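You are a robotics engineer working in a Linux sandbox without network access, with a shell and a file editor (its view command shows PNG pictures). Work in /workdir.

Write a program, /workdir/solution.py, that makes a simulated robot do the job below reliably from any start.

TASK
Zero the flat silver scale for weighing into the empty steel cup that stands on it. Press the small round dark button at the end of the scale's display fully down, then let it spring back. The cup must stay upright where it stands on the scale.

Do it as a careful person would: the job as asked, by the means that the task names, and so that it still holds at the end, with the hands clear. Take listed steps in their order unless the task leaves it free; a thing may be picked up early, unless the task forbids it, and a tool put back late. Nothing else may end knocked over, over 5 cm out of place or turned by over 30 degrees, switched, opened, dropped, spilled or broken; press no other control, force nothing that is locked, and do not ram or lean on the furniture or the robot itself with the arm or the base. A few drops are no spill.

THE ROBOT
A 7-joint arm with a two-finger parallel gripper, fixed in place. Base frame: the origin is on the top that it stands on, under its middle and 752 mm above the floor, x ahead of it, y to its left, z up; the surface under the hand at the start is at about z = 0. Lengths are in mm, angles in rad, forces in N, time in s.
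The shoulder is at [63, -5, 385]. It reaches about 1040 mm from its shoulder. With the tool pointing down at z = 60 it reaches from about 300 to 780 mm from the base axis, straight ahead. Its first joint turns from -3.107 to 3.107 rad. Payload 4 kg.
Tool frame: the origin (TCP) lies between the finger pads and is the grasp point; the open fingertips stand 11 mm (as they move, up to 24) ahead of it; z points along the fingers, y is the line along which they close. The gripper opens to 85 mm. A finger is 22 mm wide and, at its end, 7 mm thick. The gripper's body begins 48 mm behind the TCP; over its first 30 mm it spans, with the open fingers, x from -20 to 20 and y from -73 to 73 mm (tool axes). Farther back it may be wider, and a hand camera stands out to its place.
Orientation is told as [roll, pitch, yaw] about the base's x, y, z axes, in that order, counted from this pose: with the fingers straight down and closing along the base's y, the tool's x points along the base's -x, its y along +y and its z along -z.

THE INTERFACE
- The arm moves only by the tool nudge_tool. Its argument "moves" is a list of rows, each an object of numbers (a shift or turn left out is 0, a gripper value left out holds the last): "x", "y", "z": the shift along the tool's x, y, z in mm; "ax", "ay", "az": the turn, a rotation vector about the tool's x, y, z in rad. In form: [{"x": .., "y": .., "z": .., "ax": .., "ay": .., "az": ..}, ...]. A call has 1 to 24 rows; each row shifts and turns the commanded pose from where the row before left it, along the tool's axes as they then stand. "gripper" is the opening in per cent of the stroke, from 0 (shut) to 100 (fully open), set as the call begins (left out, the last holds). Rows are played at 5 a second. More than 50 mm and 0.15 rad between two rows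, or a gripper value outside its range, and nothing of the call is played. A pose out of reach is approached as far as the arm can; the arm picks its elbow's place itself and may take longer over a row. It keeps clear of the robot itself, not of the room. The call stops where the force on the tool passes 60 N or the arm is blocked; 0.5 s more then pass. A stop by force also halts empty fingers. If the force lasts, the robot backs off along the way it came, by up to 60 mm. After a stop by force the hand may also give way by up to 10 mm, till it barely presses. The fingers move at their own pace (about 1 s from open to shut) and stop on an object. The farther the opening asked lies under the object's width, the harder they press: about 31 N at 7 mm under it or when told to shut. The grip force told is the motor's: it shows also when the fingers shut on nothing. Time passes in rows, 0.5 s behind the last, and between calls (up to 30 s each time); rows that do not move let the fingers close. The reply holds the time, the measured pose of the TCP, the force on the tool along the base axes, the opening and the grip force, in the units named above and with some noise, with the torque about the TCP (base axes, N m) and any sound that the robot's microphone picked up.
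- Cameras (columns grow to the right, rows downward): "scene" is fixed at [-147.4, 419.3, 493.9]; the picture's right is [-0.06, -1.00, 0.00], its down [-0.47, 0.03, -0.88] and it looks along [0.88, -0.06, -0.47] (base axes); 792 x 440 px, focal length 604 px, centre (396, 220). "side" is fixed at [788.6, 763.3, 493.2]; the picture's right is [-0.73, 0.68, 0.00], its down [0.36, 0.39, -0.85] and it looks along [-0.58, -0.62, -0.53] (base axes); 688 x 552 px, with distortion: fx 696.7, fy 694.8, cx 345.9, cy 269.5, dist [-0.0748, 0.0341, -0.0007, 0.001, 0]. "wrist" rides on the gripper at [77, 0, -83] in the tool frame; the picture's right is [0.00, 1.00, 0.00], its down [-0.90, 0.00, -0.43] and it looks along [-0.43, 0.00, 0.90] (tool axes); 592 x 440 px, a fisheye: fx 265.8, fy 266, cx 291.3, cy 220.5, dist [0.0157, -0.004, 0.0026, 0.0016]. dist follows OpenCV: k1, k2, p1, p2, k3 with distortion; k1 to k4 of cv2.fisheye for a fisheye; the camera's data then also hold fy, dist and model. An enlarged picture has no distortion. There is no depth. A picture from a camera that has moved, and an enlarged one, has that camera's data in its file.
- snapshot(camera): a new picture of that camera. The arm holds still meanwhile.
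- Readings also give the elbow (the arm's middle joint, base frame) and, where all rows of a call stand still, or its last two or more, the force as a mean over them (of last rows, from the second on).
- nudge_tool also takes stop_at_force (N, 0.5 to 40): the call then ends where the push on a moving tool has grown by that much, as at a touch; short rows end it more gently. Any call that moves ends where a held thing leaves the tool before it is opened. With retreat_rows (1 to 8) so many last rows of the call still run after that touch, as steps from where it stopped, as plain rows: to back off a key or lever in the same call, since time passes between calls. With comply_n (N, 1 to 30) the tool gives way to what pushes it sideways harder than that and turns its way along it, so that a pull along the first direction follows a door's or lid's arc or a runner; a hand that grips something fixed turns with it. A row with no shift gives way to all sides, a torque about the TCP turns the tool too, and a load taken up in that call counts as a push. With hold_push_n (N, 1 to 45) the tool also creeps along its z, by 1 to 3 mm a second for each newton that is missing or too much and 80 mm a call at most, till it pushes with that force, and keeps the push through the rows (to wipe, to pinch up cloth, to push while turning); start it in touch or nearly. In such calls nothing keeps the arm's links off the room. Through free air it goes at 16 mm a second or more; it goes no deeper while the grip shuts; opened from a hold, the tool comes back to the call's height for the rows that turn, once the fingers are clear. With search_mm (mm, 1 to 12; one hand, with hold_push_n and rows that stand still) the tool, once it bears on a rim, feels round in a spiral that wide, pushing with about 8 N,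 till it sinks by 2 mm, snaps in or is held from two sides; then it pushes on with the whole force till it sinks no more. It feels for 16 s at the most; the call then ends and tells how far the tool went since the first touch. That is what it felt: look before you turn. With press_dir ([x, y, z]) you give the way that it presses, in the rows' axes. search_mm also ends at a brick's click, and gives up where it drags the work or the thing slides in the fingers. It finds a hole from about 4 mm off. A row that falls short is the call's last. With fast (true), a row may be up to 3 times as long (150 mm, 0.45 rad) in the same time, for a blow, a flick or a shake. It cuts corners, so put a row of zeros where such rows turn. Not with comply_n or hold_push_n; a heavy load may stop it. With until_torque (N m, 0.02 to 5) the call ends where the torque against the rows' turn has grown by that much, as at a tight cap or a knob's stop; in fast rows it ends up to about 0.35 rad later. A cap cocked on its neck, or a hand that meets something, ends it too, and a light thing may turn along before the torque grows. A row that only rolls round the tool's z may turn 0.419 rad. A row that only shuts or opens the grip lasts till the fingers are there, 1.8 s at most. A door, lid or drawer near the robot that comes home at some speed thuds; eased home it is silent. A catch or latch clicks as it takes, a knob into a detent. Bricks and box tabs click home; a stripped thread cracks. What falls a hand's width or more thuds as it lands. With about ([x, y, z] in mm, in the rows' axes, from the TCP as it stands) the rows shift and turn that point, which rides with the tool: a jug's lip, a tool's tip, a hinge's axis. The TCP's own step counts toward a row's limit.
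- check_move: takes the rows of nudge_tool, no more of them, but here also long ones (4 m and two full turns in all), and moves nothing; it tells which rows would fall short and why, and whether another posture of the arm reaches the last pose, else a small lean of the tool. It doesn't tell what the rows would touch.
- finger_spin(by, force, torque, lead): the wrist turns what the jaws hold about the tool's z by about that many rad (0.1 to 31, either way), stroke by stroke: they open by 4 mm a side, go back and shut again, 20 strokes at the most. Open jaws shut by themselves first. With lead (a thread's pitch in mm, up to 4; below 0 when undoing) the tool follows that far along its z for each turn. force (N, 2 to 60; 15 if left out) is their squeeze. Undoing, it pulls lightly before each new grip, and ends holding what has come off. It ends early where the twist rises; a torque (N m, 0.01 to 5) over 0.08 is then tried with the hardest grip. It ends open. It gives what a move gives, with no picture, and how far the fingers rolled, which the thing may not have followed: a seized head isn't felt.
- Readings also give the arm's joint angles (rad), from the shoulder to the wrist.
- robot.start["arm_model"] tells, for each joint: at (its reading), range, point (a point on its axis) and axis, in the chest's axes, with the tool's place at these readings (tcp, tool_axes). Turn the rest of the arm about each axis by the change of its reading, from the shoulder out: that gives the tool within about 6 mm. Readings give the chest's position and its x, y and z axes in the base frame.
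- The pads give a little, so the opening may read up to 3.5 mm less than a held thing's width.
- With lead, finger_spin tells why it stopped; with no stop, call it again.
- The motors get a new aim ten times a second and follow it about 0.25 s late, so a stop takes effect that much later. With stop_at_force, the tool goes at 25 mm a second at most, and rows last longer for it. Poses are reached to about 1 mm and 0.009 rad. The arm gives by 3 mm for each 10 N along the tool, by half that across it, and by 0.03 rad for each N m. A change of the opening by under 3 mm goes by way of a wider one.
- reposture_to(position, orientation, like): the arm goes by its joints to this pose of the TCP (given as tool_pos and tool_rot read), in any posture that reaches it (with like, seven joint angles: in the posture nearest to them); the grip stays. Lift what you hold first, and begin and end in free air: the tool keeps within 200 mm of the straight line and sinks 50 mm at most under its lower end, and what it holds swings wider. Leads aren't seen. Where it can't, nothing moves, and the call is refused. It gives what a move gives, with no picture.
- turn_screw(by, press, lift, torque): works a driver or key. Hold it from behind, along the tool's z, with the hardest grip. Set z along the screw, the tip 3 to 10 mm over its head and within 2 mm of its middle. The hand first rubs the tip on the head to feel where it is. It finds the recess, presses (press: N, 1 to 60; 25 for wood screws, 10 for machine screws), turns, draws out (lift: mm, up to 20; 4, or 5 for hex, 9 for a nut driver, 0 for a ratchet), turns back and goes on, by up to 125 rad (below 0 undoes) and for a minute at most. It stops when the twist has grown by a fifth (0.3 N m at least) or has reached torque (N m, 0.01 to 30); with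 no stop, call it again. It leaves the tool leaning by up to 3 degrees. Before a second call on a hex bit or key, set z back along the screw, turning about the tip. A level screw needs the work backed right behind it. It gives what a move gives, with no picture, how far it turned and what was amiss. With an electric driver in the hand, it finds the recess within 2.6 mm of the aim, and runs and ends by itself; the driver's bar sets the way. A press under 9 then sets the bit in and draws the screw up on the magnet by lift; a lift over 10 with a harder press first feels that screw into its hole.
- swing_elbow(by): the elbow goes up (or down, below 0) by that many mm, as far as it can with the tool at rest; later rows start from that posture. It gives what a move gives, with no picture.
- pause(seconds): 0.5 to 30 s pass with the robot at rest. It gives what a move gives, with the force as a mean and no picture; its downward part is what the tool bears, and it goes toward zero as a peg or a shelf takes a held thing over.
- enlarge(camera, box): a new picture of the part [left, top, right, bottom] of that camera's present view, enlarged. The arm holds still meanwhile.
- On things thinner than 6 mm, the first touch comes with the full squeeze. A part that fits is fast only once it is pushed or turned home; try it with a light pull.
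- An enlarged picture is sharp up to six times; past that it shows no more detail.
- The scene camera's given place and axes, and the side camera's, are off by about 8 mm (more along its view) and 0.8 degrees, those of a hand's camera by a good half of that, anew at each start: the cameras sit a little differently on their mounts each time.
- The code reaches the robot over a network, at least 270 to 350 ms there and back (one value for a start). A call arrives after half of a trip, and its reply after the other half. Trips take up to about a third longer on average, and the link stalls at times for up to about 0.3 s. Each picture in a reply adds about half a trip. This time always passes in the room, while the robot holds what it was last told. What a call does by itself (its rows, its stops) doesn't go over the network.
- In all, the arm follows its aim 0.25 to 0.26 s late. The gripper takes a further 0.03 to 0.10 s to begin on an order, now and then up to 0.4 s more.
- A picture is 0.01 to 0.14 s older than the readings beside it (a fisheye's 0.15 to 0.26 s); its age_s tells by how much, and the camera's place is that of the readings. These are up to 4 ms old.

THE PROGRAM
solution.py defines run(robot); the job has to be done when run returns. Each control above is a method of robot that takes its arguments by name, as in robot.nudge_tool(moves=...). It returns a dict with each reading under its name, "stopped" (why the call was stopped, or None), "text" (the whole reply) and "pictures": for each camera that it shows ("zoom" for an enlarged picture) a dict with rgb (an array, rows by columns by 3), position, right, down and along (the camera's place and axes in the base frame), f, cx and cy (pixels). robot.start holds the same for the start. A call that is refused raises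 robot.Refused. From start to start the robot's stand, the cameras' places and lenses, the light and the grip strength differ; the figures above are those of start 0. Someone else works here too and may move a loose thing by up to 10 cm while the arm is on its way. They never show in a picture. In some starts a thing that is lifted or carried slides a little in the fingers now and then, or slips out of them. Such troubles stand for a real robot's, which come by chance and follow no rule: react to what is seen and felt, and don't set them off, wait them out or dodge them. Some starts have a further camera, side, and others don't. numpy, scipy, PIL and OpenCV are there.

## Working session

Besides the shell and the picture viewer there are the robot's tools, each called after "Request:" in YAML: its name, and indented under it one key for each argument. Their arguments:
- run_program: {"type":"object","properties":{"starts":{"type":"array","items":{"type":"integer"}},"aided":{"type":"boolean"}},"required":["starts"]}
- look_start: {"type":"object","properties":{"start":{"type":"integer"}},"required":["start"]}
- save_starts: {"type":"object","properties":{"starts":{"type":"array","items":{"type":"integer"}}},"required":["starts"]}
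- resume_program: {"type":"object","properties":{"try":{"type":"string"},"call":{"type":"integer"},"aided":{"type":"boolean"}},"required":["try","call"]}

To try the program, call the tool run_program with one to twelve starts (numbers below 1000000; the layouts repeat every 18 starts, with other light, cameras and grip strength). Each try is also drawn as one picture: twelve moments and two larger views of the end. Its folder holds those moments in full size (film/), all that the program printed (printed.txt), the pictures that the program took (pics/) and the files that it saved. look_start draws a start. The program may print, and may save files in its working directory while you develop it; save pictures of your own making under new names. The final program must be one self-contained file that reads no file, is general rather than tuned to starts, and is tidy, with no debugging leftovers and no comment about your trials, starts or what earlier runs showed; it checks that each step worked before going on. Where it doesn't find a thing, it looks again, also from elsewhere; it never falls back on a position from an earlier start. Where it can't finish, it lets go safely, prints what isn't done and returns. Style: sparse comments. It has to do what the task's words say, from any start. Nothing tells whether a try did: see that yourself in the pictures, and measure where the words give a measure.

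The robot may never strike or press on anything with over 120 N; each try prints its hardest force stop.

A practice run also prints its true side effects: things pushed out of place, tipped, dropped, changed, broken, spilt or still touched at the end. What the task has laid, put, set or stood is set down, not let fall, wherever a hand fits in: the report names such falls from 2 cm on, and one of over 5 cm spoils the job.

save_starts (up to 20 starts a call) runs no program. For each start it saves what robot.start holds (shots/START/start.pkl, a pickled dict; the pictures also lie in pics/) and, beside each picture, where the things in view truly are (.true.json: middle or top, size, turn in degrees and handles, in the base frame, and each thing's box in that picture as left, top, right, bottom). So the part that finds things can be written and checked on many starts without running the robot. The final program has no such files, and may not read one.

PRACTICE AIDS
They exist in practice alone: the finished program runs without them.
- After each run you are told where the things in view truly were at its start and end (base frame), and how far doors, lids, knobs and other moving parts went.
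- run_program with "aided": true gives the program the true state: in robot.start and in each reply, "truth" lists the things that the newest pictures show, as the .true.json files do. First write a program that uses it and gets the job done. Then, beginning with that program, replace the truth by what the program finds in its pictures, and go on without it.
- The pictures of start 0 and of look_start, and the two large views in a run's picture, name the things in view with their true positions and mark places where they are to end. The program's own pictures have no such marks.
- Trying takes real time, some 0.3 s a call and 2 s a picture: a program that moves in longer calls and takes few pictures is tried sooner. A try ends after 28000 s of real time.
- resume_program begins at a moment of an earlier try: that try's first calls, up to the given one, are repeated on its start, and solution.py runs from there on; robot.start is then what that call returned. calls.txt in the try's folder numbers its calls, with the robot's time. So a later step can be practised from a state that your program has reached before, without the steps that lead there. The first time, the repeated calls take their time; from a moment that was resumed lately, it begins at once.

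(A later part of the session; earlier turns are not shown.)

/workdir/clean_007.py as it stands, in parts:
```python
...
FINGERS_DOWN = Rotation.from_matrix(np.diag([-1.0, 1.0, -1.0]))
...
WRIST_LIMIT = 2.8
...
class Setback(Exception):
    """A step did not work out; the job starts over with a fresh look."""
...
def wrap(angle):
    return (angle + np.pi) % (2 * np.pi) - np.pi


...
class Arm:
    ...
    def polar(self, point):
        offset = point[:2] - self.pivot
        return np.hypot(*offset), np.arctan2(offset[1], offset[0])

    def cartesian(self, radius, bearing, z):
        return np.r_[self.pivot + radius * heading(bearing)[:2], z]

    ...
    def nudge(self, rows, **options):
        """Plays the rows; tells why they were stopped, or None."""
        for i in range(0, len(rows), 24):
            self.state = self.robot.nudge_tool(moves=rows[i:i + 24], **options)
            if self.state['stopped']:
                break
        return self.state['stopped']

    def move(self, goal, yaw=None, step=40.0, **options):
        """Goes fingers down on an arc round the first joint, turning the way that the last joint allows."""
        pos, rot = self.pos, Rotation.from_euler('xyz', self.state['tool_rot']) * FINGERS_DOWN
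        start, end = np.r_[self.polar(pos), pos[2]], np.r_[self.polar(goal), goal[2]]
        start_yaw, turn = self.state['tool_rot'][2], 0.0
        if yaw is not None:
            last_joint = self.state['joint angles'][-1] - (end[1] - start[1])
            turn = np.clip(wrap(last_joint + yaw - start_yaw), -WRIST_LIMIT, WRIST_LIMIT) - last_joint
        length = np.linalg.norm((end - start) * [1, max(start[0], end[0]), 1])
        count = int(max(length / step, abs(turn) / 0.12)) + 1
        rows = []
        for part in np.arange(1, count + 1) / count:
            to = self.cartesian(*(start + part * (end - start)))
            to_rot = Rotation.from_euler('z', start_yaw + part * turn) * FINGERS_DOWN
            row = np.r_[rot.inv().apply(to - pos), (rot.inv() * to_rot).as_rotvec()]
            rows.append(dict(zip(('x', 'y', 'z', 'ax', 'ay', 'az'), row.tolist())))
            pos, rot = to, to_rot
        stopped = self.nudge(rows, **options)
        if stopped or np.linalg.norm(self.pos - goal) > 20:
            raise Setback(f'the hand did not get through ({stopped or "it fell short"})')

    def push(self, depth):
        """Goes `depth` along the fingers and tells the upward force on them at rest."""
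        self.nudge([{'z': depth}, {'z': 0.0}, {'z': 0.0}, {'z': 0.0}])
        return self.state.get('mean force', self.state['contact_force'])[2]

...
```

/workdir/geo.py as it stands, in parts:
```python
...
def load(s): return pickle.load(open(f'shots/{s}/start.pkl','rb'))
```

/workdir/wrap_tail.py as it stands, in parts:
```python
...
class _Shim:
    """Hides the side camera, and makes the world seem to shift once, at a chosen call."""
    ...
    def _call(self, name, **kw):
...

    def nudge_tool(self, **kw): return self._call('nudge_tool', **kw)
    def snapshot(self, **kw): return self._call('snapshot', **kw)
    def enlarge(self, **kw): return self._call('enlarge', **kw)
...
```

Request:
run_program:
  starts: [16,18,20]

```text
start 16: the program ran to its end; ended at 52 s after 33 calls; force stops 0; side effects: none; picture: runs/008_start16/film.png
truly, at the start (base frame, mm): bench scale tare button middle [35.0, 651.0, 19.0], slid to -0.0 (shut 0.0, open 2.0); plain steel cup middle [147.0, 617.0, 73.0], turned 135.0 degrees; monitor power button middle [-290.0, 298.0, 58.0], slid to -0.0 (shut 0.0, open 2.0); camera monitor middle [-310.0, 204.0, 106.0], turned 103.0 degrees; vise screw middle [51.0, 380.0, 69.0], turned to 0.0 degrees (shut 0.0, open 360.0)
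truly, at the end (base frame, mm): bench scale tare button middle [35.0, 651.0, 19.0], slid to -0.0 (shut 0.0, open 2.0); plain steel cup middle [147.0, 617.0, 73.0], turned 135.0 degrees; bench scale middle [134.0, 629.0, 9.0], turned -135.0 degrees; clear spatter guard middle [113.0, 422.0, 35.0], turned 129.0 degrees; vise screw middle [51.0, 380.0, 69.0], turned to 0.0 degrees (shut 0.0, open 360.0); vise jaw middle [177.0, 254.0, 70.0], slid to 0.0 (shut -70.0, open 36.0)
truly, parts that move: bench scale tare button slides from 0 (shut) to 2 (open) mm: -0 at the start, -0 to 2 on the way, -0 at the end; monitor power button slides from 0 (shut) to 2 (open) mm: -0 at the start, -0 to -0 on the way, -0 at the end; vise screw turns from 0 (shut) to 360 (open) degrees: 0 at the start, 0 to 0 on the way, 0 at the end; vise jaw slides from -70 (shut) to 36 (open) mm: 0 at the start, 0 to 0 on the way, 0 at the end
attempt 1: the hand did not get through (stopped in row 1: the arm was blocked (arm near the robot's body); the commanded pose is now the measured one)
button pressed home with 8.2 N and released
done: the display reads zero and the cup stands where it stood

start 18: the program ran to its end; ended at 57 s after 32 calls; force stops 0; side effects: none; picture: runs/008_start18/film.png
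truly, at the start (base frame, mm): bench scale tare button middle [435.0, 486.0, 19.0], slid to -0.0 (shut 0.0, open 2.0); plain steel cup middle [490.0, 382.0, 73.0], turned 90.0 degrees; monitor power button middle [-45.0, 466.0, 58.0], slid to -0.0 (shut 0.0, open 2.0); camera monitor middle [-125.0, 414.0, 106.0], turned 58.0 degrees; vise screw middle [255.0, 283.0, 69.0], turned to 0.0 degrees (shut 0.0, open 360.0)
truly, at the end (base frame, mm): bench scale tare button middle [435.0, 486.0, 19.0], slid to -0.0 (shut 0.0, open 2.0); plain steel cup middle [490.0, 382.0, 73.0], turned 90.0 degrees; bench scale middle [490.0, 400.0, 9.0], turned 180.0 degrees; clear spatter guard middle [328.0, 269.0, 35.0], turned 84.0 degrees; vise screw middle [255.0, 283.0, 69.0], turned to 0.0 degrees (shut 0.0, open 360.0); vise jaw middle [255.0, 105.0, 70.0], slid to 0.0 (shut -70.0, open 36.0)
truly, parts that move: bench scale tare button slides from 0 (shut) to 2 (open) mm: -0 at the start, -0 to 2 on the way, -0 at the end; monitor power button slides from 0 (shut) to 2 (open) mm: -0 at the start, -0 to -0 on the way, -0 at the end; vise screw turns from 0 (shut) to 360 (open) degrees: 0 at the start, 0 to 0 on the way, 0 at the end; vise jaw slides from -70 (shut) to 36 (open) mm: 0 at the start, 0 to 0 on the way, 0 at the end
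button pressed home with 10.8 N and released
done: the display reads zero and the cup stands where it stood

start 20: the program ran to its end; ended at 56 s after 32 calls; force stops 0; side effects: none; picture: runs/008_start20/film.png
truly, at the start (base frame, mm): bench scale tare button middle [35.0, 651.0, 19.0], slid to -0.0 (shut 0.0, open 2.0); plain steel cup middle [147.0, 617.0, 73.0], turned 135.0 degrees; monitor power button middle [-290.0, 298.0, 58.0], slid to -0.0 (shut 0.0, open 2.0); camera monitor middle [-310.0, 204.0, 106.0], turned 103.0 degrees; vise screw middle [51.0, 380.0, 69.0], turned to 0.0 degrees (shut 0.0, open 360.0); clear spatter guard middle [113.0, 422.0, 35.0], turned 129.0 degrees
truly, at the end (base frame, mm): bench scale tare button middle [35.0, 651.0, 19.0], slid to -0.0 (shut 0.0, open 2.0); plain steel cup middle [147.0, 617.0, 73.0], turned 135.0 degrees; bench scale middle [134.0, 629.0, 9.0], turned -135.0 degrees; clear spatter guard middle [113.0, 422.0, 35.0], turned 129.0 degrees; vise screw middle [51.0, 380.0, 69.0], turned to 0.0 degrees (shut 0.0, open 360.0); vise jaw middle [177.0, 254.0, 70.0], slid to 0.0 (shut -70.0, open 36.0)
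truly, parts that move: bench scale tare button slides from 0 (shut) to 2 (open) mm: -0 at the start, -0 to 2 on the way, -0 at the end; monitor power button slides from 0 (shut) to 2 (open) mm: -0 at the start, -0 to -0 on the way, -0 at the end; vise screw turns from 0 (shut) to 360 (open) degrees: 0 at the start, 0 to 0 on the way, 0 at the end; vise jaw slides from -70 (shut) to 36 (open) mm: 0 at the start, 0 to 0 on the way, 0 at the end
button pressed home with 8.1 N and released
done: the display reads zero and the cup stands where it stood
```

```bash
cd /workdir && cat runs/008_start16/calls.txt; cat runs/007_start16/printed.txt; cat runs/007_start16/calls.txt | head -8; ls runs/008_start16/pics | head -30; python3 - <<'EOF'
import pickle
s=pickle.load(open('/workdir/shots/16/start.pkl','rb'))
for k,v in s.items():
    if k not in('pictures',): print(k,v)
EOF
```

```text
1 0.8 s nudge_tool
2 1.8 s nudge_tool
3 2.1 s snapshot
4 2.6 s snapshot
5 5.0 s nudge_tool
6 5.3 s snapshot
7 7.3 s enlarge
8 10.1 s nudge_tool
9 11.7 s nudge_tool
10 12.0 s snapshot
11 12.5 s enlarge
12 15.7 s nudge_tool
13 16.0 s snapshot
14 16.4 s enlarge
15 18.8 s nudge_tool
16 19.1 s snapshot
17 19.6 s enlarge
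18 21.9 s nudge_tool
19 27.4 s nudge_tool
20 27.7 s snapshot
21 28.2 s enlarge
22 31.0 s nudge_tool
23 32.6 s nudge_tool
24 38.2 s nudge_tool
25 39.8 s nudge_tool
26 41.4 s nudge_tool
27 43.0 s nudge_tool
28 45.2 s nudge_tool
29 46.8 s nudge_tool
30 49.0 s nudge_tool
31 51.3 s nudge_tool
32 51.6 s snapshot
33 52.1 s enlarge
button pressed home with 7.7 N and released
done: the display reads zero and the cup stands where it stood
1 0.9 s nudge_tool
2 9.5 s nudge_tool
3 9.8 s snapshot
4 11.9 s enlarge
5 14.2 s nudge_tool
6 14.5 s snapshot
7 15.0 s enlarge
8 18.2 s nudge_tool
000_scene.json
000_scene.png
000_side.json
000_side.png
000_wrist.json
000_wrist.png
003_scene.json
003_scene.png
004_wrist.json
004_wrist.png
006_wrist.json
006_wrist.png
007_zoom.json
007_zoom.png
011_wrist.json
011_wrist.png
012_zoom.json
012_zoom.png
015_wrist.json
015_wrist.png
016_zoom.json
016_zoom.png
018_wrist.json
018_wrist.png
019_zoom.json
019_zoom.png
024_wrist.json
024_wrist.png
025_zoom.json
025_zoom.png
stopped None
text t: 0.0
tool_pos: [-243.1, 390.5, 295.0]
tool_rot: [0.0, 0.0, 0.0]
contact_force: [-0.5, 0.2, 0.3]
torque: [-0.02, -0.01, -0.01]
width: 85.2
finger_force: 0.1
joint angles: [1.799, 0.648, -0.728, 1.489, 0.45, 1.176, 0.539]
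elbow: [8.0, 246.2, 725.7]
chest position: [0.1, 0.0, 384.8]
chest axes: [[1.0, 0.0, 0.0], [0.0, 1.0, 0.0], [0.0, 0.0, 1.0]]
t 0.0
tool_pos [-243.1, 390.5, 295.0]
tool_rot [0.0, 0.0, 0.0]
contact_force [-0.5, 0.2, 0.3]
torque [-0.02, -0.01, -0.01]
width 85.2
finger_force 0.1
joint angles [1.799, 0.648, -0.728, 1.489, 0.45, 1.176, 0.539]
elbow [8.0, 246.2, 725.7]
chest position [0.1, 0.0, 384.8]
chest axes [[1.0, 0.0, 0.0], [0.0, 1.0, 0.0], [0.0, 0.0, 1.0]]
arm_model {'at': [1.79961, 0.64839, -0.72833, 1.48946, 0.45064, 1.17618, 0.54018], 'range': [[-3.05433, 3.05433], [-2.19911, 2.19911], [-3.05433, 3.05433], [0.03491, 2.53073], [-3.05433, 3.05433], [-2.04204, 2.04204], [-3.05433, 3.05433]], 'point': [[60.0, 0.0, -128.3], [65.2, 1.2, 0.0], [42.6, 126.4, 167.7], [10.0, 245.8, 338.0], [-158.9, 340.3, 260.4], [-242.9, 390.5, 219.7], [-243.0, 390.4, 52.2]], 'axis': [[0.0, 0.0, 1.0], [-0.9739, -0.2268, 0.0], [0.1369, -0.5881, -0.7971], [-0.6065, -0.686, 0.402], [0.7917, -0.4748, 0.3844], [-0.5142, -0.8577, -0.0001], [0.0, -0.0001, 1.0]], 'slides': [False, False, False, False, False, False, False], 'tcp': [-243.0, 390.4, -89.8], 'tool_axes': [[-1.0, 0.0, 0.0], [0.0, 1.0, 0.0001], [0.0, 0.0001, -1.0]]}
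```

View /workdir/runs/008_start16/film.png

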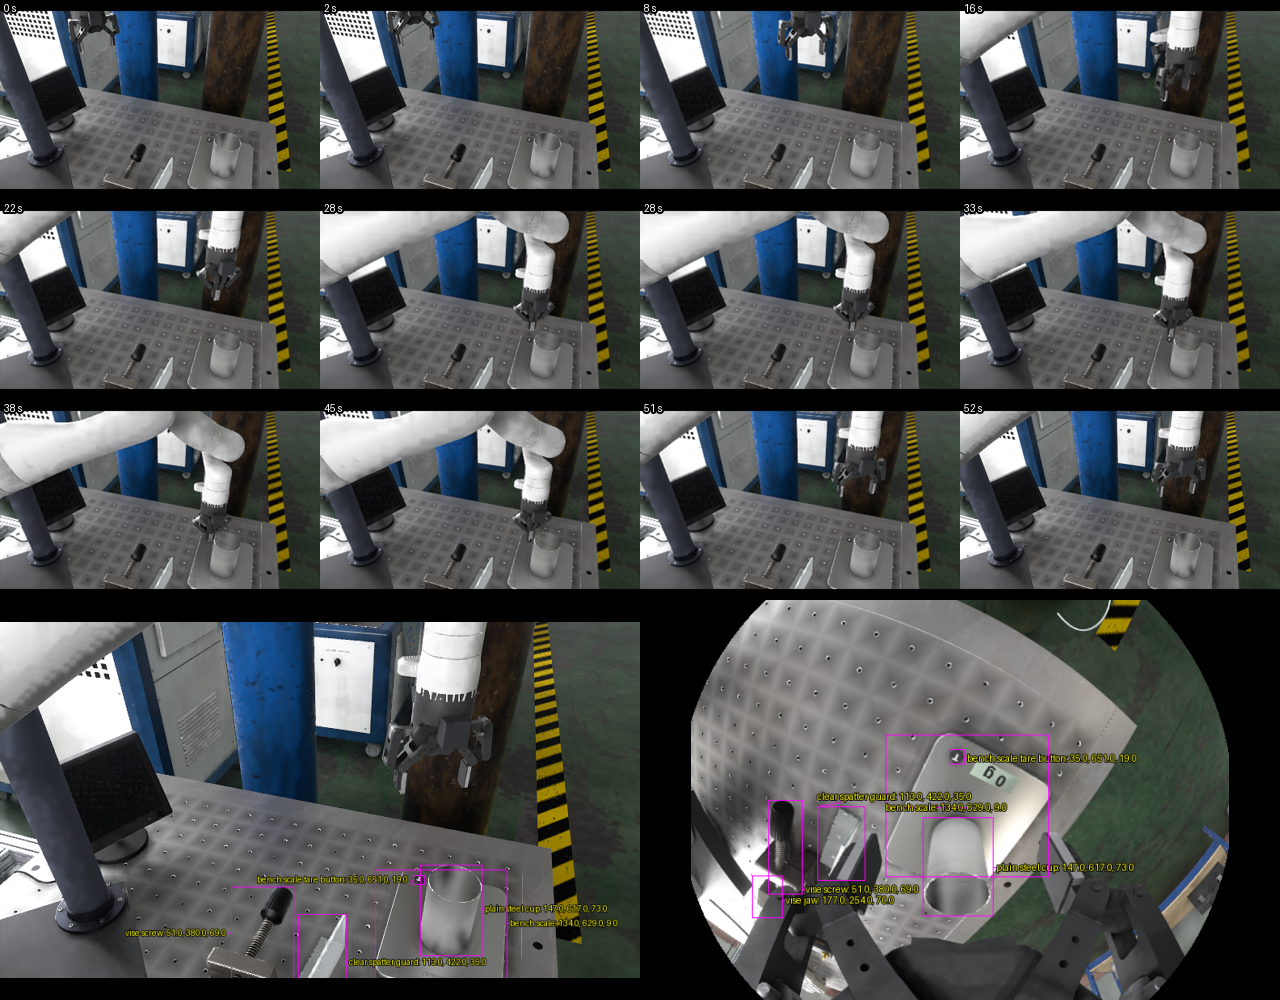

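```bash
cd /workdir && cat > solution.py <<'EOF'
def run(robot):
    print(robot.start['text'])
    print(robot.start['stopped'])
    r = robot.pause(seconds=1)
    print(r['text'])
EOF
```

```text
(no output)
```

Request:
resume_program:
  try: "runs/008_start16"
  call: 1

```text
start 16: the program ran to its end; ended at 3 s after 1 calls; force stops 0; side effects: none; picture: runs/009_start16/film.png
truly, at the start (base frame, mm): bench scale tare button middle [35.0, 651.0, 19.0], slid to -0.0 (shut 0.0, open 2.0); plain steel cup middle [147.0, 617.0, 73.0], turned 135.0 degrees; monitor power button middle [-290.0, 298.0, 58.0], slid to -0.0 (shut 0.0, open 2.0); camera monitor middle [-310.0, 204.0, 106.0], turned 103.0 degrees; vise screw middle [51.0, 380.0, 69.0], turned to 0.0 degrees (shut 0.0, open 360.0)
truly, at the end (base frame, mm): bench scale tare button middle [35.0, 651.0, 19.0], slid to -0.0 (shut 0.0, open 2.0); plain steel cup middle [147.0, 617.0, 73.0], turned 135.0 degrees; monitor power button middle [-290.0, 298.0, 58.0], slid to -0.0 (shut 0.0, open 2.0); camera monitor middle [-310.0, 204.0, 106.0], turned 103.0 degrees; vise screw middle [51.0, 380.0, 69.0], turned to 0.0 degrees (shut 0.0, open 360.0)
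truly, parts that move: bench scale tare button slides from 0 (shut) to 2 (open) mm: -0 at the start, -0 to -0 on the way, -0 at the end; monitor power button slides from 0 (shut) to 2 (open) mm: -0 at the start, -0 to -0 on the way, -0 at the end; vise screw turns from 0 (shut) to 360 (open) degrees: 0 at the start, 0 to 0 on the way, 0 at the end
t: 0.8
tool_pos: [-243.1, 390.5, 295.0]
tool_rot: [0.0, 0.0, 0.0]
contact_force: [-0.5, 0.1, -0.3]
torque: [-0.02, 0.03, -0.02]
width: 85.2
finger_force: 0.0
joint angles: [1.799, 0.648, -0.728, 1.489, 0.45, 1.176, 0.539]
elbow: [8.0, 246.2, 725.7]
joints allow a turn about the tool's z of: [0.0, -2.967]
chest position: [0.1, 0.0, 384.8]
chest axes: [[1.0, 0.0, 0.0], [0.0, 1.0, 0.0], [0.0, 0.0, 1.0]]
stops so far: 1
stopped in row 1: the arm was blocked (arm near the robot's body); the commanded pose is now the measured one
stopped in row 1: the arm was blocked (arm near the robot's body); the commanded pose is now the measured one
t: 2.6
tool_pos: [-243.1, 390.5, 295.0]
tool_rot: [0.0, 0.0, 0.0]
contact_force: [0.3, 0.4, 0.7]
mean force: [-0.09, -0.13, 0.02]
torque: [-0.01, 0.04, -0.01]
width: 85.2
finger_force: 0.1
joint angles: [1.799, 0.648, -0.728, 1.489, 0.45, 1.176, 0.539]
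elbow: [8.0, 246.2, 725.7]
chest position: [0.1, 0.0, 384.8]
chest axes: [[1.0, 0.0, 0.0], [0.0, 1.0, 0.0], [0.0, 0.0, 1.0]]
stops so far: 1
```

Request:
resume_program:
  try: "runs/007_start16"
  call: 1

```text
start 16: the program ran to its end; ended at 3 s after 1 calls; force stops 0; side effects: none; picture: runs/010_start16/film.png
truly, at the start (base frame, mm): bench scale tare button middle [35.0, 651.0, 19.0], slid to -0.0 (shut 0.0, open 2.0); plain steel cup middle [147.0, 617.0, 73.0], turned 135.0 degrees; monitor power button middle [-290.0, 298.0, 58.0], slid to -0.0 (shut 0.0, open 2.0); camera monitor middle [-310.0, 204.0, 106.0], turned 103.0 degrees; vise screw middle [51.0, 380.0, 69.0], turned to 0.0 degrees (shut 0.0, open 360.0)
truly, at the end (base frame, mm): bench scale tare button middle [35.0, 651.0, 19.0], slid to -0.0 (shut 0.0, open 2.0); plain steel cup middle [147.0, 617.0, 73.0], turned 135.0 degrees; monitor power button middle [-290.0, 298.0, 58.0], slid to -0.0 (shut 0.0, open 2.0); camera monitor middle [-310.0, 204.0, 106.0], turned 103.0 degrees; vise screw middle [51.0, 380.0, 69.0], turned to 0.0 degrees (shut 0.0, open 360.0)
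truly, parts that move: bench scale tare button slides from 0 (shut) to 2 (open) mm: -0 at the start, -0 to -0 on the way, -0 at the end; monitor power button slides from 0 (shut) to 2 (open) mm: -0 at the start, -0 to -0 on the way, -0 at the end; vise screw turns from 0 (shut) to 360 (open) degrees: 0 at the start, 0 to 0 on the way, 0 at the end
t: 0.9
tool_pos: [-243.0, 390.8, 320.3]
tool_rot: [0.002, 0.001, 0.0]
contact_force: [-0.4, 0.9, -0.8]
torque: [-0.01, 0.02, 0.02]
width: 85.2
finger_force: 0.1
joint angles: [1.761, 0.642, -0.81, 1.443, 0.475, 1.255, 0.524]
elbow: [19.0, 244.5, 724.2]
joints allow a turn about the tool's z of: [0.0, -2.967]
chest position: [0.1, 0.0, 384.8]
chest axes: [[1.0, 0.0, 0.0], [0.0, 1.0, 0.0], [0.0, 0.0, 1.0]]
None
t: 2.8
tool_pos: [-242.9, 390.8, 319.9]
tool_rot: [0.0, 0.0, 0.0]
contact_force: [-0.4, 0.9, -0.3]
mean force: [0.2, 0.09, 0.09]
torque: [-0.04, 0.01, 0.02]
width: 85.2
finger_force: 0.0
joint angles: [1.763, 0.644, -0.808, 1.443, 0.475, 1.257, 0.525]
elbow: [19.0, 244.5, 724.2]
chest position: [0.1, 0.0, 384.8]
chest axes: [[1.0, 0.0, 0.0], [0.0, 1.0, 0.0], [0.0, 0.0, 1.0]]
```

```bash
cd /workdir && cat > solution.py <<'EOF'
import numpy as np
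def run(robot):
    for name, rows in [('up25', [{'z': -25.0}]), ('up25b', [{'z': -25.0}]), ('up5x5', [{'z': -5.0}] * 5), ('up25+az', [{'z': -25.0, 'az': 0.002}]),
                       ('up25-az', [{'z': -25.0, 'az': -0.002}]), ('+az', [{'az': 0.1}]), ('-az', [{'az': -0.1}]), ('+az1', [{'az': 1.0}]), ('-az1', [{'az': -1.0}])]:
        r = robot.check_move(moves=rows)
        print(name, '|', r['text'].replace('\n', ' / ')[:300])
    for i in range(8):
        for z in (-25.0, 25.0):
            r = robot.nudge_tool(moves=[{'z': z}])
            print(z, r['tool_pos'], r['joint angles'], [l for l in r['text'].split('\n') if 'allow' in l][0][-18:], r['stopped'])
EOF
```

```text
(no output)
```

Request:
run_program:
  starts: [16]

```text
start 16: the program ran to its end; ended at 19 s after 25 calls; force stops 0; side effects: none; picture: runs/011_start16/film.png
truly, at the start (base frame, mm): bench scale tare button middle [35.0, 651.0, 19.0], slid to -0.0 (shut 0.0, open 2.0); plain steel cup middle [147.0, 617.0, 73.0], turned 135.0 degrees; monitor power button middle [-290.0, 298.0, 58.0], slid to -0.0 (shut 0.0, open 2.0); camera monitor middle [-310.0, 204.0, 106.0], turned 103.0 degrees; vise screw middle [51.0, 380.0, 69.0], turned to 0.0 degrees (shut 0.0, open 360.0)
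truly, at the end (base frame, mm): bench scale tare button middle [35.0, 651.0, 19.0], slid to -0.0 (shut 0.0, open 2.0); plain steel cup middle [147.0, 617.0, 73.0], turned 135.0 degrees; monitor power button middle [-290.0, 298.0, 58.0], slid to -0.0 (shut 0.0, open 2.0); camera monitor middle [-310.0, 204.0, 106.0], turned 103.0 degrees; vise screw middle [51.0, 380.0, 69.0], turned to 0.0 degrees (shut 0.0, open 360.0)
truly, parts that move: bench scale tare button slides from 0 (shut) to 2 (open) mm: -0 at the start, -0 to -0 on the way, -0 at the end; monitor power button slides from 0 (shut) to 2 (open) mm: -0 at the start, -0 to -0 on the way, -0 at the end; vise screw turns from 0 (shut) to 360 (open) degrees: 0 at the start, 0 to 0 on the way, 0 at the end
up25 | every row is in reach
up25b | every row is in reach
up5x5 | every row is in reach
up25+az | every row is in reach
up25-az | every row is in reach
+az | every row is in reach
-az | every row is in reach
+az1 | every row is in reach
-az1 | every row is in reach
-25.0 [-243.2, 390.8, 320.1] [1.763, 0.642, -0.808, 1.443, 0.473, 1.255, 0.524]  of: [0.0, -2.967] None
25.0 [-244.1, 391.9, 294.5] [1.772, 0.674, -0.791, 1.482, 0.496, 1.196, 0.506] f: [0.175, -2.967] None
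-25.0 [-244.2, 390.4, 319.8] [1.766, 0.644, -0.806, 1.443, 0.473, 1.253, 0.522]  of: [0.0, -2.967] None
25.0 [-241.7, 390.2, 294.9] [1.766, 0.667, -0.791, 1.491, 0.494, 1.192, 0.506] f: [0.175, -2.967] None
-25.0 [-242.9, 390.4, 321.7] [1.763, 0.641, -0.806, 1.443, 0.471, 1.257, 0.527]  of: [0.0, -2.967] None
25.0 [-243.8, 390.6, 296.0] [1.773, 0.67, -0.789, 1.482, 0.492, 1.197, 0.506] f: [0.175, -2.967] None
-25.0 [-245.2, 390.9, 320.5] [1.77, 0.644, -0.803, 1.438, 0.471, 1.257, 0.524]  of: [0.0, -2.967] None
25.0 [-243.9, 391.4, 295.1] [1.773, 0.67, -0.787, 1.484, 0.494, 1.194, 0.508] f: [0.175, -2.967] None
-25.0 [-244.7, 391.4, 320.5] [1.768, 0.644, -0.803, 1.438, 0.471, 1.257, 0.525]  of: [0.0, -2.967] None
25.0 [-244.3, 393.5, 296.0] [1.773, 0.674, -0.785, 1.473, 0.492, 1.203, 0.511] f: [0.175, -2.967] None
-25.0 [-244.9, 390.3, 321.3] [1.77, 0.642, -0.803, 1.44, 0.469, 1.257, 0.524]  of: [0.0, -2.967] None
25.0 [-245.0, 390.5, 296.3] [1.777, 0.668, -0.787, 1.48, 0.49, 1.199, 0.506] f: [0.175, -2.967] None
-25.0 [-243.4, 389.5, 320.6] [1.766, 0.641, -0.801, 1.445, 0.468, 1.253, 0.527]  of: [0.0, -2.967] None
25.0 [-243.7, 391.4, 296.4] [1.773, 0.668, -0.785, 1.48, 0.49, 1.197, 0.51] f: [0.175, -2.967] None
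-25.0 [-242.5, 391.8, 321.5] [1.765, 0.641, -0.801, 1.438, 0.468, 1.257, 0.532]  of: [0.0, -2.967] None
25.0 [-241.8, 392.6, 294.9] [1.77, 0.668, -0.784, 1.484, 0.49, 1.194, 0.515] f: [0.175, -2.967] None
```

```bash
cd /workdir && python3 - <<'EOF'
import pickle,glob,os
import numpy as np
for n in range(18):
    p=f'/workdir/shots/{n}/start.pkl'
    if not os.path.exists(p): continue
    s=pickle.load(open(p,'rb'))
    print(n, s['tool_pos'], s['joint angles'], {k:np.round(v['position']).astype(int).tolist() for k,v in s['pictures'].items()})
EOF
grep -rh "allow" runs/*/printed.txt | sort | uniq -c | head
```

```text
0 [458.6, 320.4, 236.8] [0.515, 0.66, -0.264, 1.518, 0.192, 0.988, 2.311] {'scene': [-147, 419, 494], 'wrist': [382, 320, 320], 'side': [789, 763, 493]}
1 [-310.6, 379.2, 245.5] [1.984, 0.766, -0.651, 1.422, 0.487, 1.115, 0.428] {'scene': [390, 346, 759], 'wrist': [-387, 380, 329], 'side': [-486, 851, 626]}
2 [-108.0, 477.6, 228.9] [1.808, 0.649, -0.159, 1.55, 0.119, 0.951, 1.138] {'scene': [416, 264, 578], 'wrist': [-185, 477, 312], 'side': [-426, 486, 575]}
3 [512.6, 180.4, 234.8] [0.009, 0.682, -0.599, 1.604, 0.438, 0.993, 2.396] {'scene': [-50, 576, 595], 'wrist': [435, 180, 318], 'side': [875, 474, 595]}
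4 [170.4, 515.9, 253.2] [1.265, 0.661, -0.159, 1.436, 0.112, 1.052, 1.696] {'scene': [-321, 604, 653], 'wrist': [93, 516, 336], 'side': [556, 620, 576]}
5 [306.9, 448.5, 304.0] [1.0, 0.567, -0.108, 1.422, 0.063, 1.155, 2.025] {'scene': [614, 794, 519], 'wrist': [230, 449, 387], 'side': [-447, 636, 519]}
6 [-25.6, 542.8, 220.6] [1.745, 0.737, 0.037, 1.393, -0.03, 1.014, 1.44] {'scene': [82, 828, 772], 'wrist': [-103, 542, 304], 'side': [559, 119, 772]}
7 [334.2, 259.3, 311.1] [0.62, 0.279, -0.171, 1.864, 0.056, 1.002, 2.33] {'scene': [-343, 520, 638], 'wrist': [258, 259, 394], 'side': [577, 688, 701]}
8 [-8.9, 419.1, 263.0] [1.606, 0.443, -0.175, 1.796, 0.094, 0.909, 1.321] {'scene': [-438, 774, 504], 'wrist': [-86, 418, 347], 'side': [499, 732, 581]}
9 [87.4, 492.6, 240.8] [1.4, 0.609, -0.176, 1.587, 0.124, 0.956, 1.525] {'scene': [786, 261, 641], 'wrist': [11, 493, 324], 'side': [368, -171, 545]}
10 [68.3, 423.2, 242.7] [1.417, 0.475, -0.185, 1.829, 0.112, 0.848, 1.485] {'scene': [328, 237, 675], 'wrist': [-8, 423, 326], 'side': [-293, 552, 680]}
11 [-276.6, 422.7, 222.0] [2.269, 0.716, 0.047, 1.429, -0.037, 0.997, 0.929] {'scene': [359, 349, 730], 'wrist': [-353, 422, 305], 'side': [-456, 690, 706]}
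12 [291.2, 458.8, 286.6] [1.019, 0.592, -0.136, 1.443, 0.084, 1.112, 1.972] {'scene': [-406, 539, 540], 'wrist': [215, 459, 370], 'side': [540, 814, 540]}
13 [-285.7, 360.7, 307.6] [1.841, 0.695, -0.878, 1.445, 0.545, 1.255, 0.368] {'scene': [335, 720, 772], 'wrist': [-362, 360, 391], 'side': [-571, 855, 1055]}
14 [-305.0, 344.3, 230.2] [1.962, 0.754, -0.723, 1.553, 0.552, 1.045, 0.309] {'scene': [-600, 529, 651], 'wrist': [-382, 345, 314], 'side': [-205, 999, 659]}
15 [-212.2, 397.0, 210.3] [1.827, 0.696, -0.548, 1.655, 0.435, 0.915, 0.6] {'scene': [460, 821, 547], 'wrist': [-289, 396, 294], 'side': [-534, 601, 578]}
16 [-243.1, 390.5, 295.0] [1.799, 0.648, -0.728, 1.489, 0.45, 1.176, 0.539] {'scene': [507, 259, 600], 'wrist': [-320, 390, 378], 'side': [4, 1123, 524]}
17 [-152.6, 433.8, 276.3] [1.705, 0.592, -0.508, 1.566, 0.314, 1.066, 0.848] {'scene': [-321, 806, 665], 'wrist': [-230, 434, 360], 'side': [443, 399, 665]}
      2 joints allow a turn about the tool's z of: [0.0, -2.967]
      1 joints allow a turn about the tool's z of: [4.712, -2.443]
      2 joints allow a turn about the tool's z of: [4.887, -2.443]
      1 joints allow a turn about the tool's z of: [6.283, -1.396]
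```

```bash
cd /workdir && cat > solution.py <<'EOF'
import numpy as np
def show(name, r):
    allow = [l for l in r['text'].split('\n') if 'allow' in l]
    print(name, r['tool_pos'], r['tool_rot'], r['joint angles'], r['elbow'], allow[0][-18:] if allow else '', r['stopped'])
def run(robot):
    show('up', robot.nudge_tool(moves=[{'z': -(320 - robot.start['tool_pos'][2]) / 3}] * 3))
    show('+az', robot.nudge_tool(moves=[{'az': 0.12}] * 4))
    show('+az', robot.nudge_tool(moves=[{'az': 0.12}] * 4))
    r = robot.nudge_tool(moves=[{'az': 0.0}])
    show('-az', robot.nudge_tool(moves=[{'az': r['tool_rot'][2] / 8}] * 8))
    try:
        show('elbow', robot.swing_elbow(by=30))
    except robot.Refused as e:
        print('refused', e)
    show('0', robot.nudge_tool(moves=[{'z': -5.0}]))
EOF
```

```text
(no output)
```

Request:
run_program:
  starts: [16,13]

```text
start 16: the program ran to its end; ended at 11 s after 7 calls; force stops 0; side effects: none; picture: runs/012_start16/film.png
truly, at the start (base frame, mm): bench scale tare button middle [35.0, 651.0, 19.0], slid to -0.0 (shut 0.0, open 2.0); plain steel cup middle [147.0, 617.0, 73.0], turned 135.0 degrees; monitor power button middle [-290.0, 298.0, 58.0], slid to -0.0 (shut 0.0, open 2.0); camera monitor middle [-310.0, 204.0, 106.0], turned 103.0 degrees; vise screw middle [51.0, 380.0, 69.0], turned to 0.0 degrees (shut 0.0, open 360.0)
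truly, at the end (base frame, mm): bench scale tare button middle [35.0, 651.0, 19.0], slid to -0.0 (shut 0.0, open 2.0); plain steel cup middle [147.0, 617.0, 73.0], turned 135.0 degrees; monitor power button middle [-290.0, 298.0, 58.0], slid to -0.0 (shut 0.0, open 2.0); camera monitor middle [-310.0, 204.0, 106.0], turned 103.0 degrees; vise screw middle [51.0, 380.0, 69.0], turned to 0.0 degrees (shut 0.0, open 360.0)
truly, parts that move: bench scale tare button slides from 0 (shut) to 2 (open) mm: -0 at the start, -0 to -0 on the way, -0 at the end; monitor power button slides from 0 (shut) to 2 (open) mm: -0 at the start, -0 to -0 on the way, -0 at the end; vise screw turns from 0 (shut) to 360 (open) degrees: 0 at the start, 0 to 0 on the way, 0 at the end
up [-243.1, 390.3, 318.9] [0.0, 0.001, 0.0] [1.763, 0.644, -0.808, 1.447, 0.475, 1.251, 0.522] [19.0, 244.5, 724.2]  of: [0.0, -2.967] None
+az [-243.4, 391.0, 320.2] [-0.001, -0.002, -0.485] [1.772, 0.641, -0.791, 1.44, 0.461, 1.255, 0.049] [17.6, 244.9, 722.9]  of: [0.0, -3.491] None
+az [-243.5, 390.2, 319.7] [-0.004, 0.0, -0.961] [1.763, 0.644, -0.808, 1.445, 0.471, 1.253, -0.436] [19.7, 247.7, 723.2]  of: [0.0, -4.014] None
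-az [-243.2, 390.4, 319.7] [0.002, 0.003, -0.002] [1.67, 0.728, -1.03, 1.443, 0.628, 1.319, 0.401] [41.6, 276.3, 700.3] f: [1.047, -2.967] None
elbow [-243.4, 390.5, 319.8] [0.002, 0.002, -0.003] [1.731, 0.667, -0.876, 1.445, 0.52, 1.271, 0.483] [25.0, 258.1, 716.2]  None
0 [-243.2, 390.4, 325.0] [0.002, 0.003, -0.003] [1.73, 0.661, -0.88, 1.436, 0.515, 1.281, 0.487] [25.7, 252.9, 719.1] f: [0.175, -2.967] None

start 13: the program ran to its end; ended at 11 s after 7 calls; force stops 0; side effects: none; picture: runs/012_start13/film.png
truly, at the start (base frame, mm): bench scale tare button middle [35.0, 651.0, 19.0], slid to -0.0 (shut 0.0, open 2.0); plain steel cup middle [147.0, 617.0, 73.0], turned 135.0 degrees; camera monitor middle [-310.0, 204.0, 106.0], turned 103.0 degrees; vise screw middle [51.0, 380.0, 69.0], turned to 0.0 degrees (shut 0.0, open 360.0)
truly, at the end (base frame, mm): bench scale tare button middle [35.0, 651.0, 19.0], slid to -0.0 (shut 0.0, open 2.0); plain steel cup middle [147.0, 617.0, 73.0], turned 135.0 degrees; camera monitor middle [-310.0, 204.0, 106.0], turned 103.0 degrees; vise screw middle [51.0, 380.0, 69.0], turned to 0.0 degrees (shut 0.0, open 360.0)
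truly, parts that move: bench scale tare button slides from 0 (shut) to 2 (open) mm: -0 at the start, -0 to -0 on the way, -0 at the end; vise screw turns from 0 (shut) to 360 (open) degrees: 0 at the start, 0 to 0 on the way, 0 at the end
up [-284.7, 359.7, 320.1] [0.0, 0.0, 0.0] [1.824, 0.691, -0.92, 1.428, 0.557, 1.295, 0.36] [2.7, 259.1, 709.2]  of: [0.0, -3.142] None
+az [-286.2, 360.7, 320.0] [0.0, 0.002, -0.483] [1.834, 0.689, -0.901, 1.421, 0.545, 1.292, -0.115] [-1.3, 257.0, 711.6]  of: [0.0, -3.665] None
+az [-285.5, 359.9, 319.1] [-0.002, 0.002, -0.96] [1.826, 0.693, -0.916, 1.428, 0.555, 1.29, -0.6] [-0.5, 255.4, 711.0]  of: [0.0, -4.014] None
-az [-285.4, 361.1, 319.2] [0.0, 0.005, 0.0] [1.744, 0.794, -1.143, 1.422, 0.721, 1.375, 0.239] [21.9, 293.4, 682.5] f: [1.047, -3.142] None
elbow [-285.6, 361.1, 319.1] [0.0, 0.004, -0.002] [1.824, 0.695, -0.918, 1.424, 0.557, 1.292, 0.36] [0.0, 257.0, 712.9]  None
0 [-284.5, 361.3, 324.8] [0.002, 0.005, -0.002] [1.817, 0.688, -0.925, 1.419, 0.552, 1.3, 0.365] [2.7, 257.3, 714.2]  of: [0.0, -3.142] None
```

```bash
cd /workdir && python3 - <<'EOF'
src=open('/workdir/clean_007.py').read()
old=src[src.index("    def move(self, goal"):src.index("    def push(self, depth)")]
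new='''    def rows_to(self, goal, yaw, step):
        """Fingers down on an arc round the first joint, turning the way that the last joint allows."""
        pos, rot = self.pos, Rotation.from_euler('xyz', self.state['tool_rot']) * FINGERS_DOWN
        start, end = np.r_[self.polar(pos), pos[2]], np.r_[self.polar(goal), goal[2]]
        start_yaw, turn = self.state['tool_rot'][2], 0.0
        if yaw is not None:
            last_joint = self.state['joint angles'][-1] - (end[1] - start[1])
            turn = np.clip(wrap(last_joint + yaw - start_yaw), -WRIST_LIMIT, WRIST_LIMIT) - last_joint
        length = np.linalg.norm((end - start) * [1, max(start[0], end[0]), 1])
        count = int(max(length / step, abs(turn) / 0.12)) + 1
        rows = []
        for part in np.arange(1, count + 1) / count:
            to = self.cartesian(*(start + part * (end - start)))
            to_rot = Rotation.from_euler('z', start_yaw + part * turn) * FINGERS_DOWN
            row = np.r_[rot.inv().apply(to - pos), (rot.inv() * to_rot).as_rotvec()]
            rows.append(dict(zip(('x', 'y', 'z', 'ax', 'ay', 'az'), row.tolist())))
            pos, rot = to, to_rot
        return rows

    def move(self, goal, yaw=None, step=40.0, **options):
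        """Goes to the goal; with another place of the elbow if the arm comes too near its own body."""
        for swing in (0, -20, 40):
            if swing:
                self.state = self.robot.swing_elbow(by=swing)
            stopped = self.nudge(self.rows_to(goal, yaw, step), **options)
            if "robot's body" not in (stopped or ''):
                break
        if stopped or np.linalg.norm(self.pos - goal) > 20:
            raise Setback(f'the hand did not get through ({stopped or "it fell short"})')

'''
src=src.replace(old,new)
open('/workdir/clean_013.py','w').write(src)
tail=open('/workdir/wrap_tail.py').read().replace('MODE','''x = round(robot.start['tool_pos'][0])
    at, delta, block = {459: (2, [-70, 70, 0], 0), -311: (8, [40, -45, 0], 0), -108: (14, [-95, 25, 0], 0),
                        513: (18, [8, -13, 0], 0), -243: (-1, [0, 0, 0], 2), 170: (11, [5, -4, 0], 0)}[x]
    shim = _Shim(robot, at, delta, False)
    shim.block = block''')
tail=tail.replace("    def nudge_tool(self, **kw): return self._call('nudge_tool', **kw)\n","""    def swing_elbow(self, **kw):
        out = self._call('swing_elbow', **kw)
        print('  [swing]', kw, out['elbow'], out['stopped'])
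        return out

    def nudge_tool(self, **kw):
        if self.block:
            self.block -= 1
            return dict(self.last, stopped="stopped in row 1: the arm was blocked (arm near the robot's body)")
        return self._call('nudge_tool', **kw)

""")
open('/workdir/solution.py','w').write(src+tail)
EOF
python3 -c "import ast;ast.parse(open('/workdir/solution.py').read())"
```

```text
(no output)
```

Request:
run_program:
  starts: [0,1,2,3,4,16]

```text
start 0: the program ran to its end; ended at 62 s after 33 calls; force stops 0; side effects: none; picture: runs/013_start0/film.png
truly, at the start (base frame, mm): bench scale tare button middle [435.0, 486.0, 19.0], slid to -0.0 (shut 0.0, open 2.0); plain steel cup middle [490.0, 382.0, 73.0], turned 90.0 degrees; bench scale middle [490.0, 400.0, 9.0], turned -180.0 degrees; clear spatter guard middle [328.0, 269.0, 35.0], turned 84.0 degrees; vise screw middle [255.0, 283.0, 69.0], turned to 0.0 degrees (shut 0.0, open 360.0); vise jaw middle [255.0, 105.0, 70.0], slid to 0.0 (shut -70.0, open 36.0); machine vise middle [255.0, 99.0, 46.0], turned 90.0 degrees; steel mug middle [264.0, 39.0, 104.0], turned -90.0 degrees
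truly, at the end (base frame, mm): bench scale tare button middle [435.0, 486.0, 19.0], slid to -0.0 (shut 0.0, open 2.0); plain steel cup middle [490.0, 382.0, 73.0], turned 90.0 degrees; bench scale middle [490.0, 400.0, 9.0], turned 180.0 degrees; clear spatter guard middle [328.0, 269.0, 35.0], turned 84.0 degrees; vise screw middle [255.0, 283.0, 69.0], turned to 0.0 degrees (shut 0.0, open 360.0); vise jaw middle [255.0, 105.0, 70.0], slid to 0.0 (shut -70.0, open 36.0)
truly, parts that move: bench scale tare button slides from 0 (shut) to 2 (open) mm: -0 at the start, -0 to 2 on the way, -0 at the end; vise screw turns from 0 (shut) to 360 (open) degrees: 0 at the start, 0 to 0 on the way, 0 at the end; vise jaw slides from -70 (shut) to 36 (open) mm: 0 at the start, 0 to 0 on the way, 0 at the end
  [world shifted by [-70.  70.   0.] before call 2 nudge_tool ]
button pressed home with 11.0 N and released
done: the display reads zero and the cup stands where it stood

start 1: the program ran to its end; ended at 79 s after 44 calls; force stops 0; side effects: none; picture: runs/013_start1/film.png
truly, at the start (base frame, mm): bench scale tare button middle [70.0, 616.0, 19.0], slid to -0.0 (shut 0.0, open 2.0); plain steel cup middle [182.0, 581.0, 73.0], turned 135.0 degrees; monitor power button middle [-255.0, 262.0, 58.0], slid to -0.0 (shut 0.0, open 2.0); camera monitor middle [-275.0, 169.0, 106.0], turned 103.0 degrees; vise screw middle [86.0, 345.0, 69.0], turned to 0.0 degrees (shut 0.0, open 360.0)
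truly, at the end (base frame, mm): bench scale tare button middle [70.0, 616.0, 19.0], slid to -0.0 (shut 0.0, open 2.0); plain steel cup middle [182.0, 581.0, 73.0], turned 135.0 degrees; bench scale middle [170.0, 594.0, 9.0], turned -135.0 degrees; clear spatter guard middle [148.0, 387.0, 35.0], turned 129.0 degrees; vise screw middle [86.0, 345.0, 69.0], turned to 0.0 degrees (shut 0.0, open 360.0); vise jaw middle [212.0, 219.0, 70.0], slid to 0.0 (shut -70.0, open 36.0)
truly, parts that move: bench scale tare button slides from 0 (shut) to 2 (open) mm: -0 at the start, -0 to 2 on the way, -0 at the end; monitor power button slides from 0 (shut) to 2 (open) mm: -0 at the start, -0 to -0 on the way, -0 at the end; vise screw turns from 0 (shut) to 360 (open) degrees: 0 at the start, 0 to 0 on the way, 0 at the end; vise jaw slides from -70 (shut) to 36 (open) mm: 0 at the start, 0 to 0 on the way, 0 at the end
  [world shifted by [ 40. -45.   0.] before call 8 nudge_tool ]
attempt 1: the button is not where it was seen
button pressed home with 8.8 N and released
done: the display reads zero and the cup stands where it stood

start 2: the program ran to its end; ended at 91 s after 51 calls; force stops 0; side effects: none; picture: runs/013_start2/film.png
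truly, at the start (base frame, mm): bench scale tare button middle [35.0, 651.0, 19.0], slid to -0.0 (shut 0.0, open 2.0); plain steel cup middle [147.0, 617.0, 73.0], turned 135.0 degrees; vise screw middle [51.0, 380.0, 69.0], turned to 0.0 degrees (shut 0.0, open 360.0); monitor power button middle [-290.0, 298.0, 58.0], slid to -0.0 (shut 0.0, open 2.0); clear spatter guard middle [113.0, 422.0, 35.0], turned 129.0 degrees; camera monitor middle [-310.0, 204.0, 106.0], turned 103.0 degrees; bench scale middle [134.0, 629.0, 9.0], turned -135.0 degrees; vise jaw middle [177.0, 254.0, 70.0], slid to 0.0 (shut -70.0, open 36.0); machine vise middle [181.0, 250.0, 46.0], turned 135.0 degrees; steel mug middle [230.0, 214.0, 104.0], turned -45.0 degrees
truly, at the end (base frame, mm): bench scale tare button middle [35.0, 651.0, 19.0], slid to -0.0 (shut 0.0, open 2.0); plain steel cup middle [146.0, 617.0, 73.0], turned 134.0 degrees; bench scale middle [134.0, 629.0, 9.0], turned -135.0 degrees; clear spatter guard middle [113.0, 422.0, 35.0], turned 129.0 degrees; vise screw middle [51.0, 380.0, 69.0], turned to 0.0 degrees (shut 0.0, open 360.0); vise jaw middle [177.0, 254.0, 70.0], slid to 0.0 (shut -70.0, open 36.0)
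truly, parts that move: bench scale tare button slides from 0 (shut) to 2 (open) mm: -0 at the start, -0 to 2 on the way, -0 at the end; vise screw turns from 0 (shut) to 360 (open) degrees: 0 at the start, 0 to 0 on the way, 0 at the end; monitor power button slides from 0 (shut) to 2 (open) mm: -0 at the start, -0 to -0 on the way, -0 at the end; vise jaw slides from -70 (shut) to 36 (open) mm: 0 at the start, 0 to 0 on the way, 0 at the end
  [world shifted by [-95.  25.   0.] before call 14 nudge_tool ]
attempt 1: the hand did not get through (stopped in row 11: the force on the tool changed by as much as was asked; the commanded pose now lies on the row's line, as far along as the tool got)
button pressed home with 9.2 N and released
done: the display reads zero and the cup stands where it stood

start 3: the program ran to its end; ended at 58 s after 30 calls; force stops 0; side effects: none; picture: runs/013_start3/film.png
truly, at the start (base frame, mm): bench scale tare button middle [435.0, 486.0, 19.0], slid to -0.0 (shut 0.0, open 2.0); plain steel cup middle [490.0, 382.0, 73.0], turned 90.0 degrees; clear spatter guard middle [328.0, 269.0, 35.0], turned 84.0 degrees; bench scale middle [490.0, 400.0, 9.0], turned -180.0 degrees; vise jaw middle [255.0, 105.0, 70.0], slid to 0.0 (shut -70.0, open 36.0); vise screw middle [255.0, 283.0, 69.0], turned to 0.0 degrees (shut 0.0, open 360.0); steel mug middle [264.0, 39.0, 104.0], turned -90.0 degrees; machine vise middle [255.0, 99.0, 46.0], turned 90.0 degrees; probe switch middle [360.0, -120.0, 37.0], turned to 0.0 degrees (shut 0.0, open 60.0); laser height probe middle [305.0, -120.0, 15.0], turned -180.0 degrees
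truly, at the end (base frame, mm): bench scale tare button middle [435.0, 486.0, 19.0], slid to -0.0 (shut 0.0, open 2.0); plain steel cup middle [490.0, 382.0, 73.0], turned 90.0 degrees; bench scale middle [490.0, 400.0, 9.0], turned -180.0 degrees; clear spatter guard middle [328.0, 269.0, 35.0], turned 84.0 degrees; vise screw middle [255.0, 283.0, 69.0], turned to 0.0 degrees (shut 0.0, open 360.0)
truly, parts that move: bench scale tare button slides from 0 (shut) to 2 (open) mm: -0 at the start, -0 to 2 on the way, -0 at the end; vise jaw slides from -70 (shut) to 36 (open) mm: 0 at the start, 0 to 0 on the way, 0 at the end; vise screw turns from 0 (shut) to 360 (open) degrees: 0 at the start, 0 to 0 on the way, 0 at the end; probe switch turns from 0 (shut) to 60 (open) degrees: 0 at the start, 0 to 0 on the way, 0 at the end
  [world shifted by [  8. -13.   0.] before call 18 nudge_tool ]
button pressed home with 7.6 N and released
done: the display reads zero and the cup stands where it stood

start 4: the program ran to its end; ended at 82 s after 47 calls; force stops 0; side effects: none; picture: runs/013_start4/film.png
truly, at the start (base frame, mm): bench scale tare button middle [70.0, 616.0, 19.0], slid to -0.0 (shut 0.0, open 2.0); plain steel cup middle [182.0, 581.0, 73.0], turned 135.0 degrees; bench scale middle [170.0, 594.0, 9.0], turned -135.0 degrees; clear spatter guard middle [148.0, 387.0, 35.0], turned 129.0 degrees; vise screw middle [86.0, 345.0, 69.0], turned to 0.0 degrees (shut 0.0, open 360.0); vise jaw middle [212.0, 219.0, 70.0], slid to 0.0 (shut -70.0, open 36.0); machine vise middle [216.0, 215.0, 46.0], turned 135.0 degrees; steel mug middle [265.0, 179.0, 104.0], turned -45.0 degrees
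truly, at the end (base frame, mm): bench scale tare button middle [70.0, 616.0, 19.0], slid to -0.0 (shut 0.0, open 2.0); plain steel cup middle [182.0, 581.0, 73.0], turned 135.0 degrees; bench scale middle [170.0, 594.0, 9.0], turned -135.0 degrees; clear spatter guard middle [148.0, 387.0, 35.0], turned 129.0 degrees; vise screw middle [86.0, 345.0, 69.0], turned to 0.0 degrees (shut 0.0, open 360.0); vise jaw middle [212.0, 219.0, 70.0], slid to 0.0 (shut -70.0, open 36.0)
truly, parts that move: bench scale tare button slides from 0 (shut) to 2 (open) mm: -0 at the start, -0 to 2 on the way, -0 at the end; vise screw turns from 0 (shut) to 360 (open) degrees: 0 at the start, 0 to 0 on the way, 0 at the end; vise jaw slides from -70 (shut) to 36 (open) mm: 0 at the start, 0 to 0 on the way, 0 at the end
  [world shifted by [ 5. -4.  0.] before call 11 nudge_tool ]
attempt 1: the views of the button disagree
button pressed home with 7.5 N and released
done: the display reads zero and the cup stands where it stood

start 16: the program ran to its end; ended at 59 s after 32 calls; force stops 0; side effects: none; picture: runs/013_start16/film.png
truly, at the start (base frame, mm): bench scale tare button middle [35.0, 651.0, 19.0], slid to -0.0 (shut 0.0, open 2.0); plain steel cup middle [147.0, 617.0, 73.0], turned 135.0 degrees; monitor power button middle [-290.0, 298.0, 58.0], slid to -0.0 (shut 0.0, open 2.0); camera monitor middle [-310.0, 204.0, 106.0], turned 103.0 degrees; vise screw middle [51.0, 380.0, 69.0], turned to 0.0 degrees (shut 0.0, open 360.0)
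truly, at the end (base frame, mm): bench scale tare button middle [35.0, 651.0, 19.0], slid to -0.0 (shut 0.0, open 2.0); plain steel cup middle [147.0, 617.0, 73.0], turned 135.0 degrees; bench scale middle [134.0, 629.0, 9.0], turned -135.0 degrees; clear spatter guard middle [113.0, 422.0, 35.0], turned 129.0 degrees; vise screw middle [51.0, 380.0, 69.0], turned to 0.0 degrees (shut 0.0, open 360.0); vise jaw middle [177.0, 254.0, 70.0], slid to 0.0 (shut -70.0, open 36.0)
truly, parts that move: bench scale tare button slides from 0 (shut) to 2 (open) mm: -0 at the start, -0 to 2 on the way, -0 at the end; monitor power button slides from 0 (shut) to 2 (open) mm: -0 at the start, -0 to -0 on the way, -0 at the end; vise screw turns from 0 (shut) to 360 (open) degrees: 0 at the start, 0 to 0 on the way, 0 at the end; vise jaw slides from -70 (shut) to 36 (open) mm: 0 at the start, 0 to 0 on the way, 0 at the end
  [swing] {'by': -20} [27.8, 268.2, 710.1] None
  [swing] {'by': 40} [12.0, 247.0, 719.0] None
button pressed home with 8.8 N and released
done: the display reads zero and the cup stands where it stood
```

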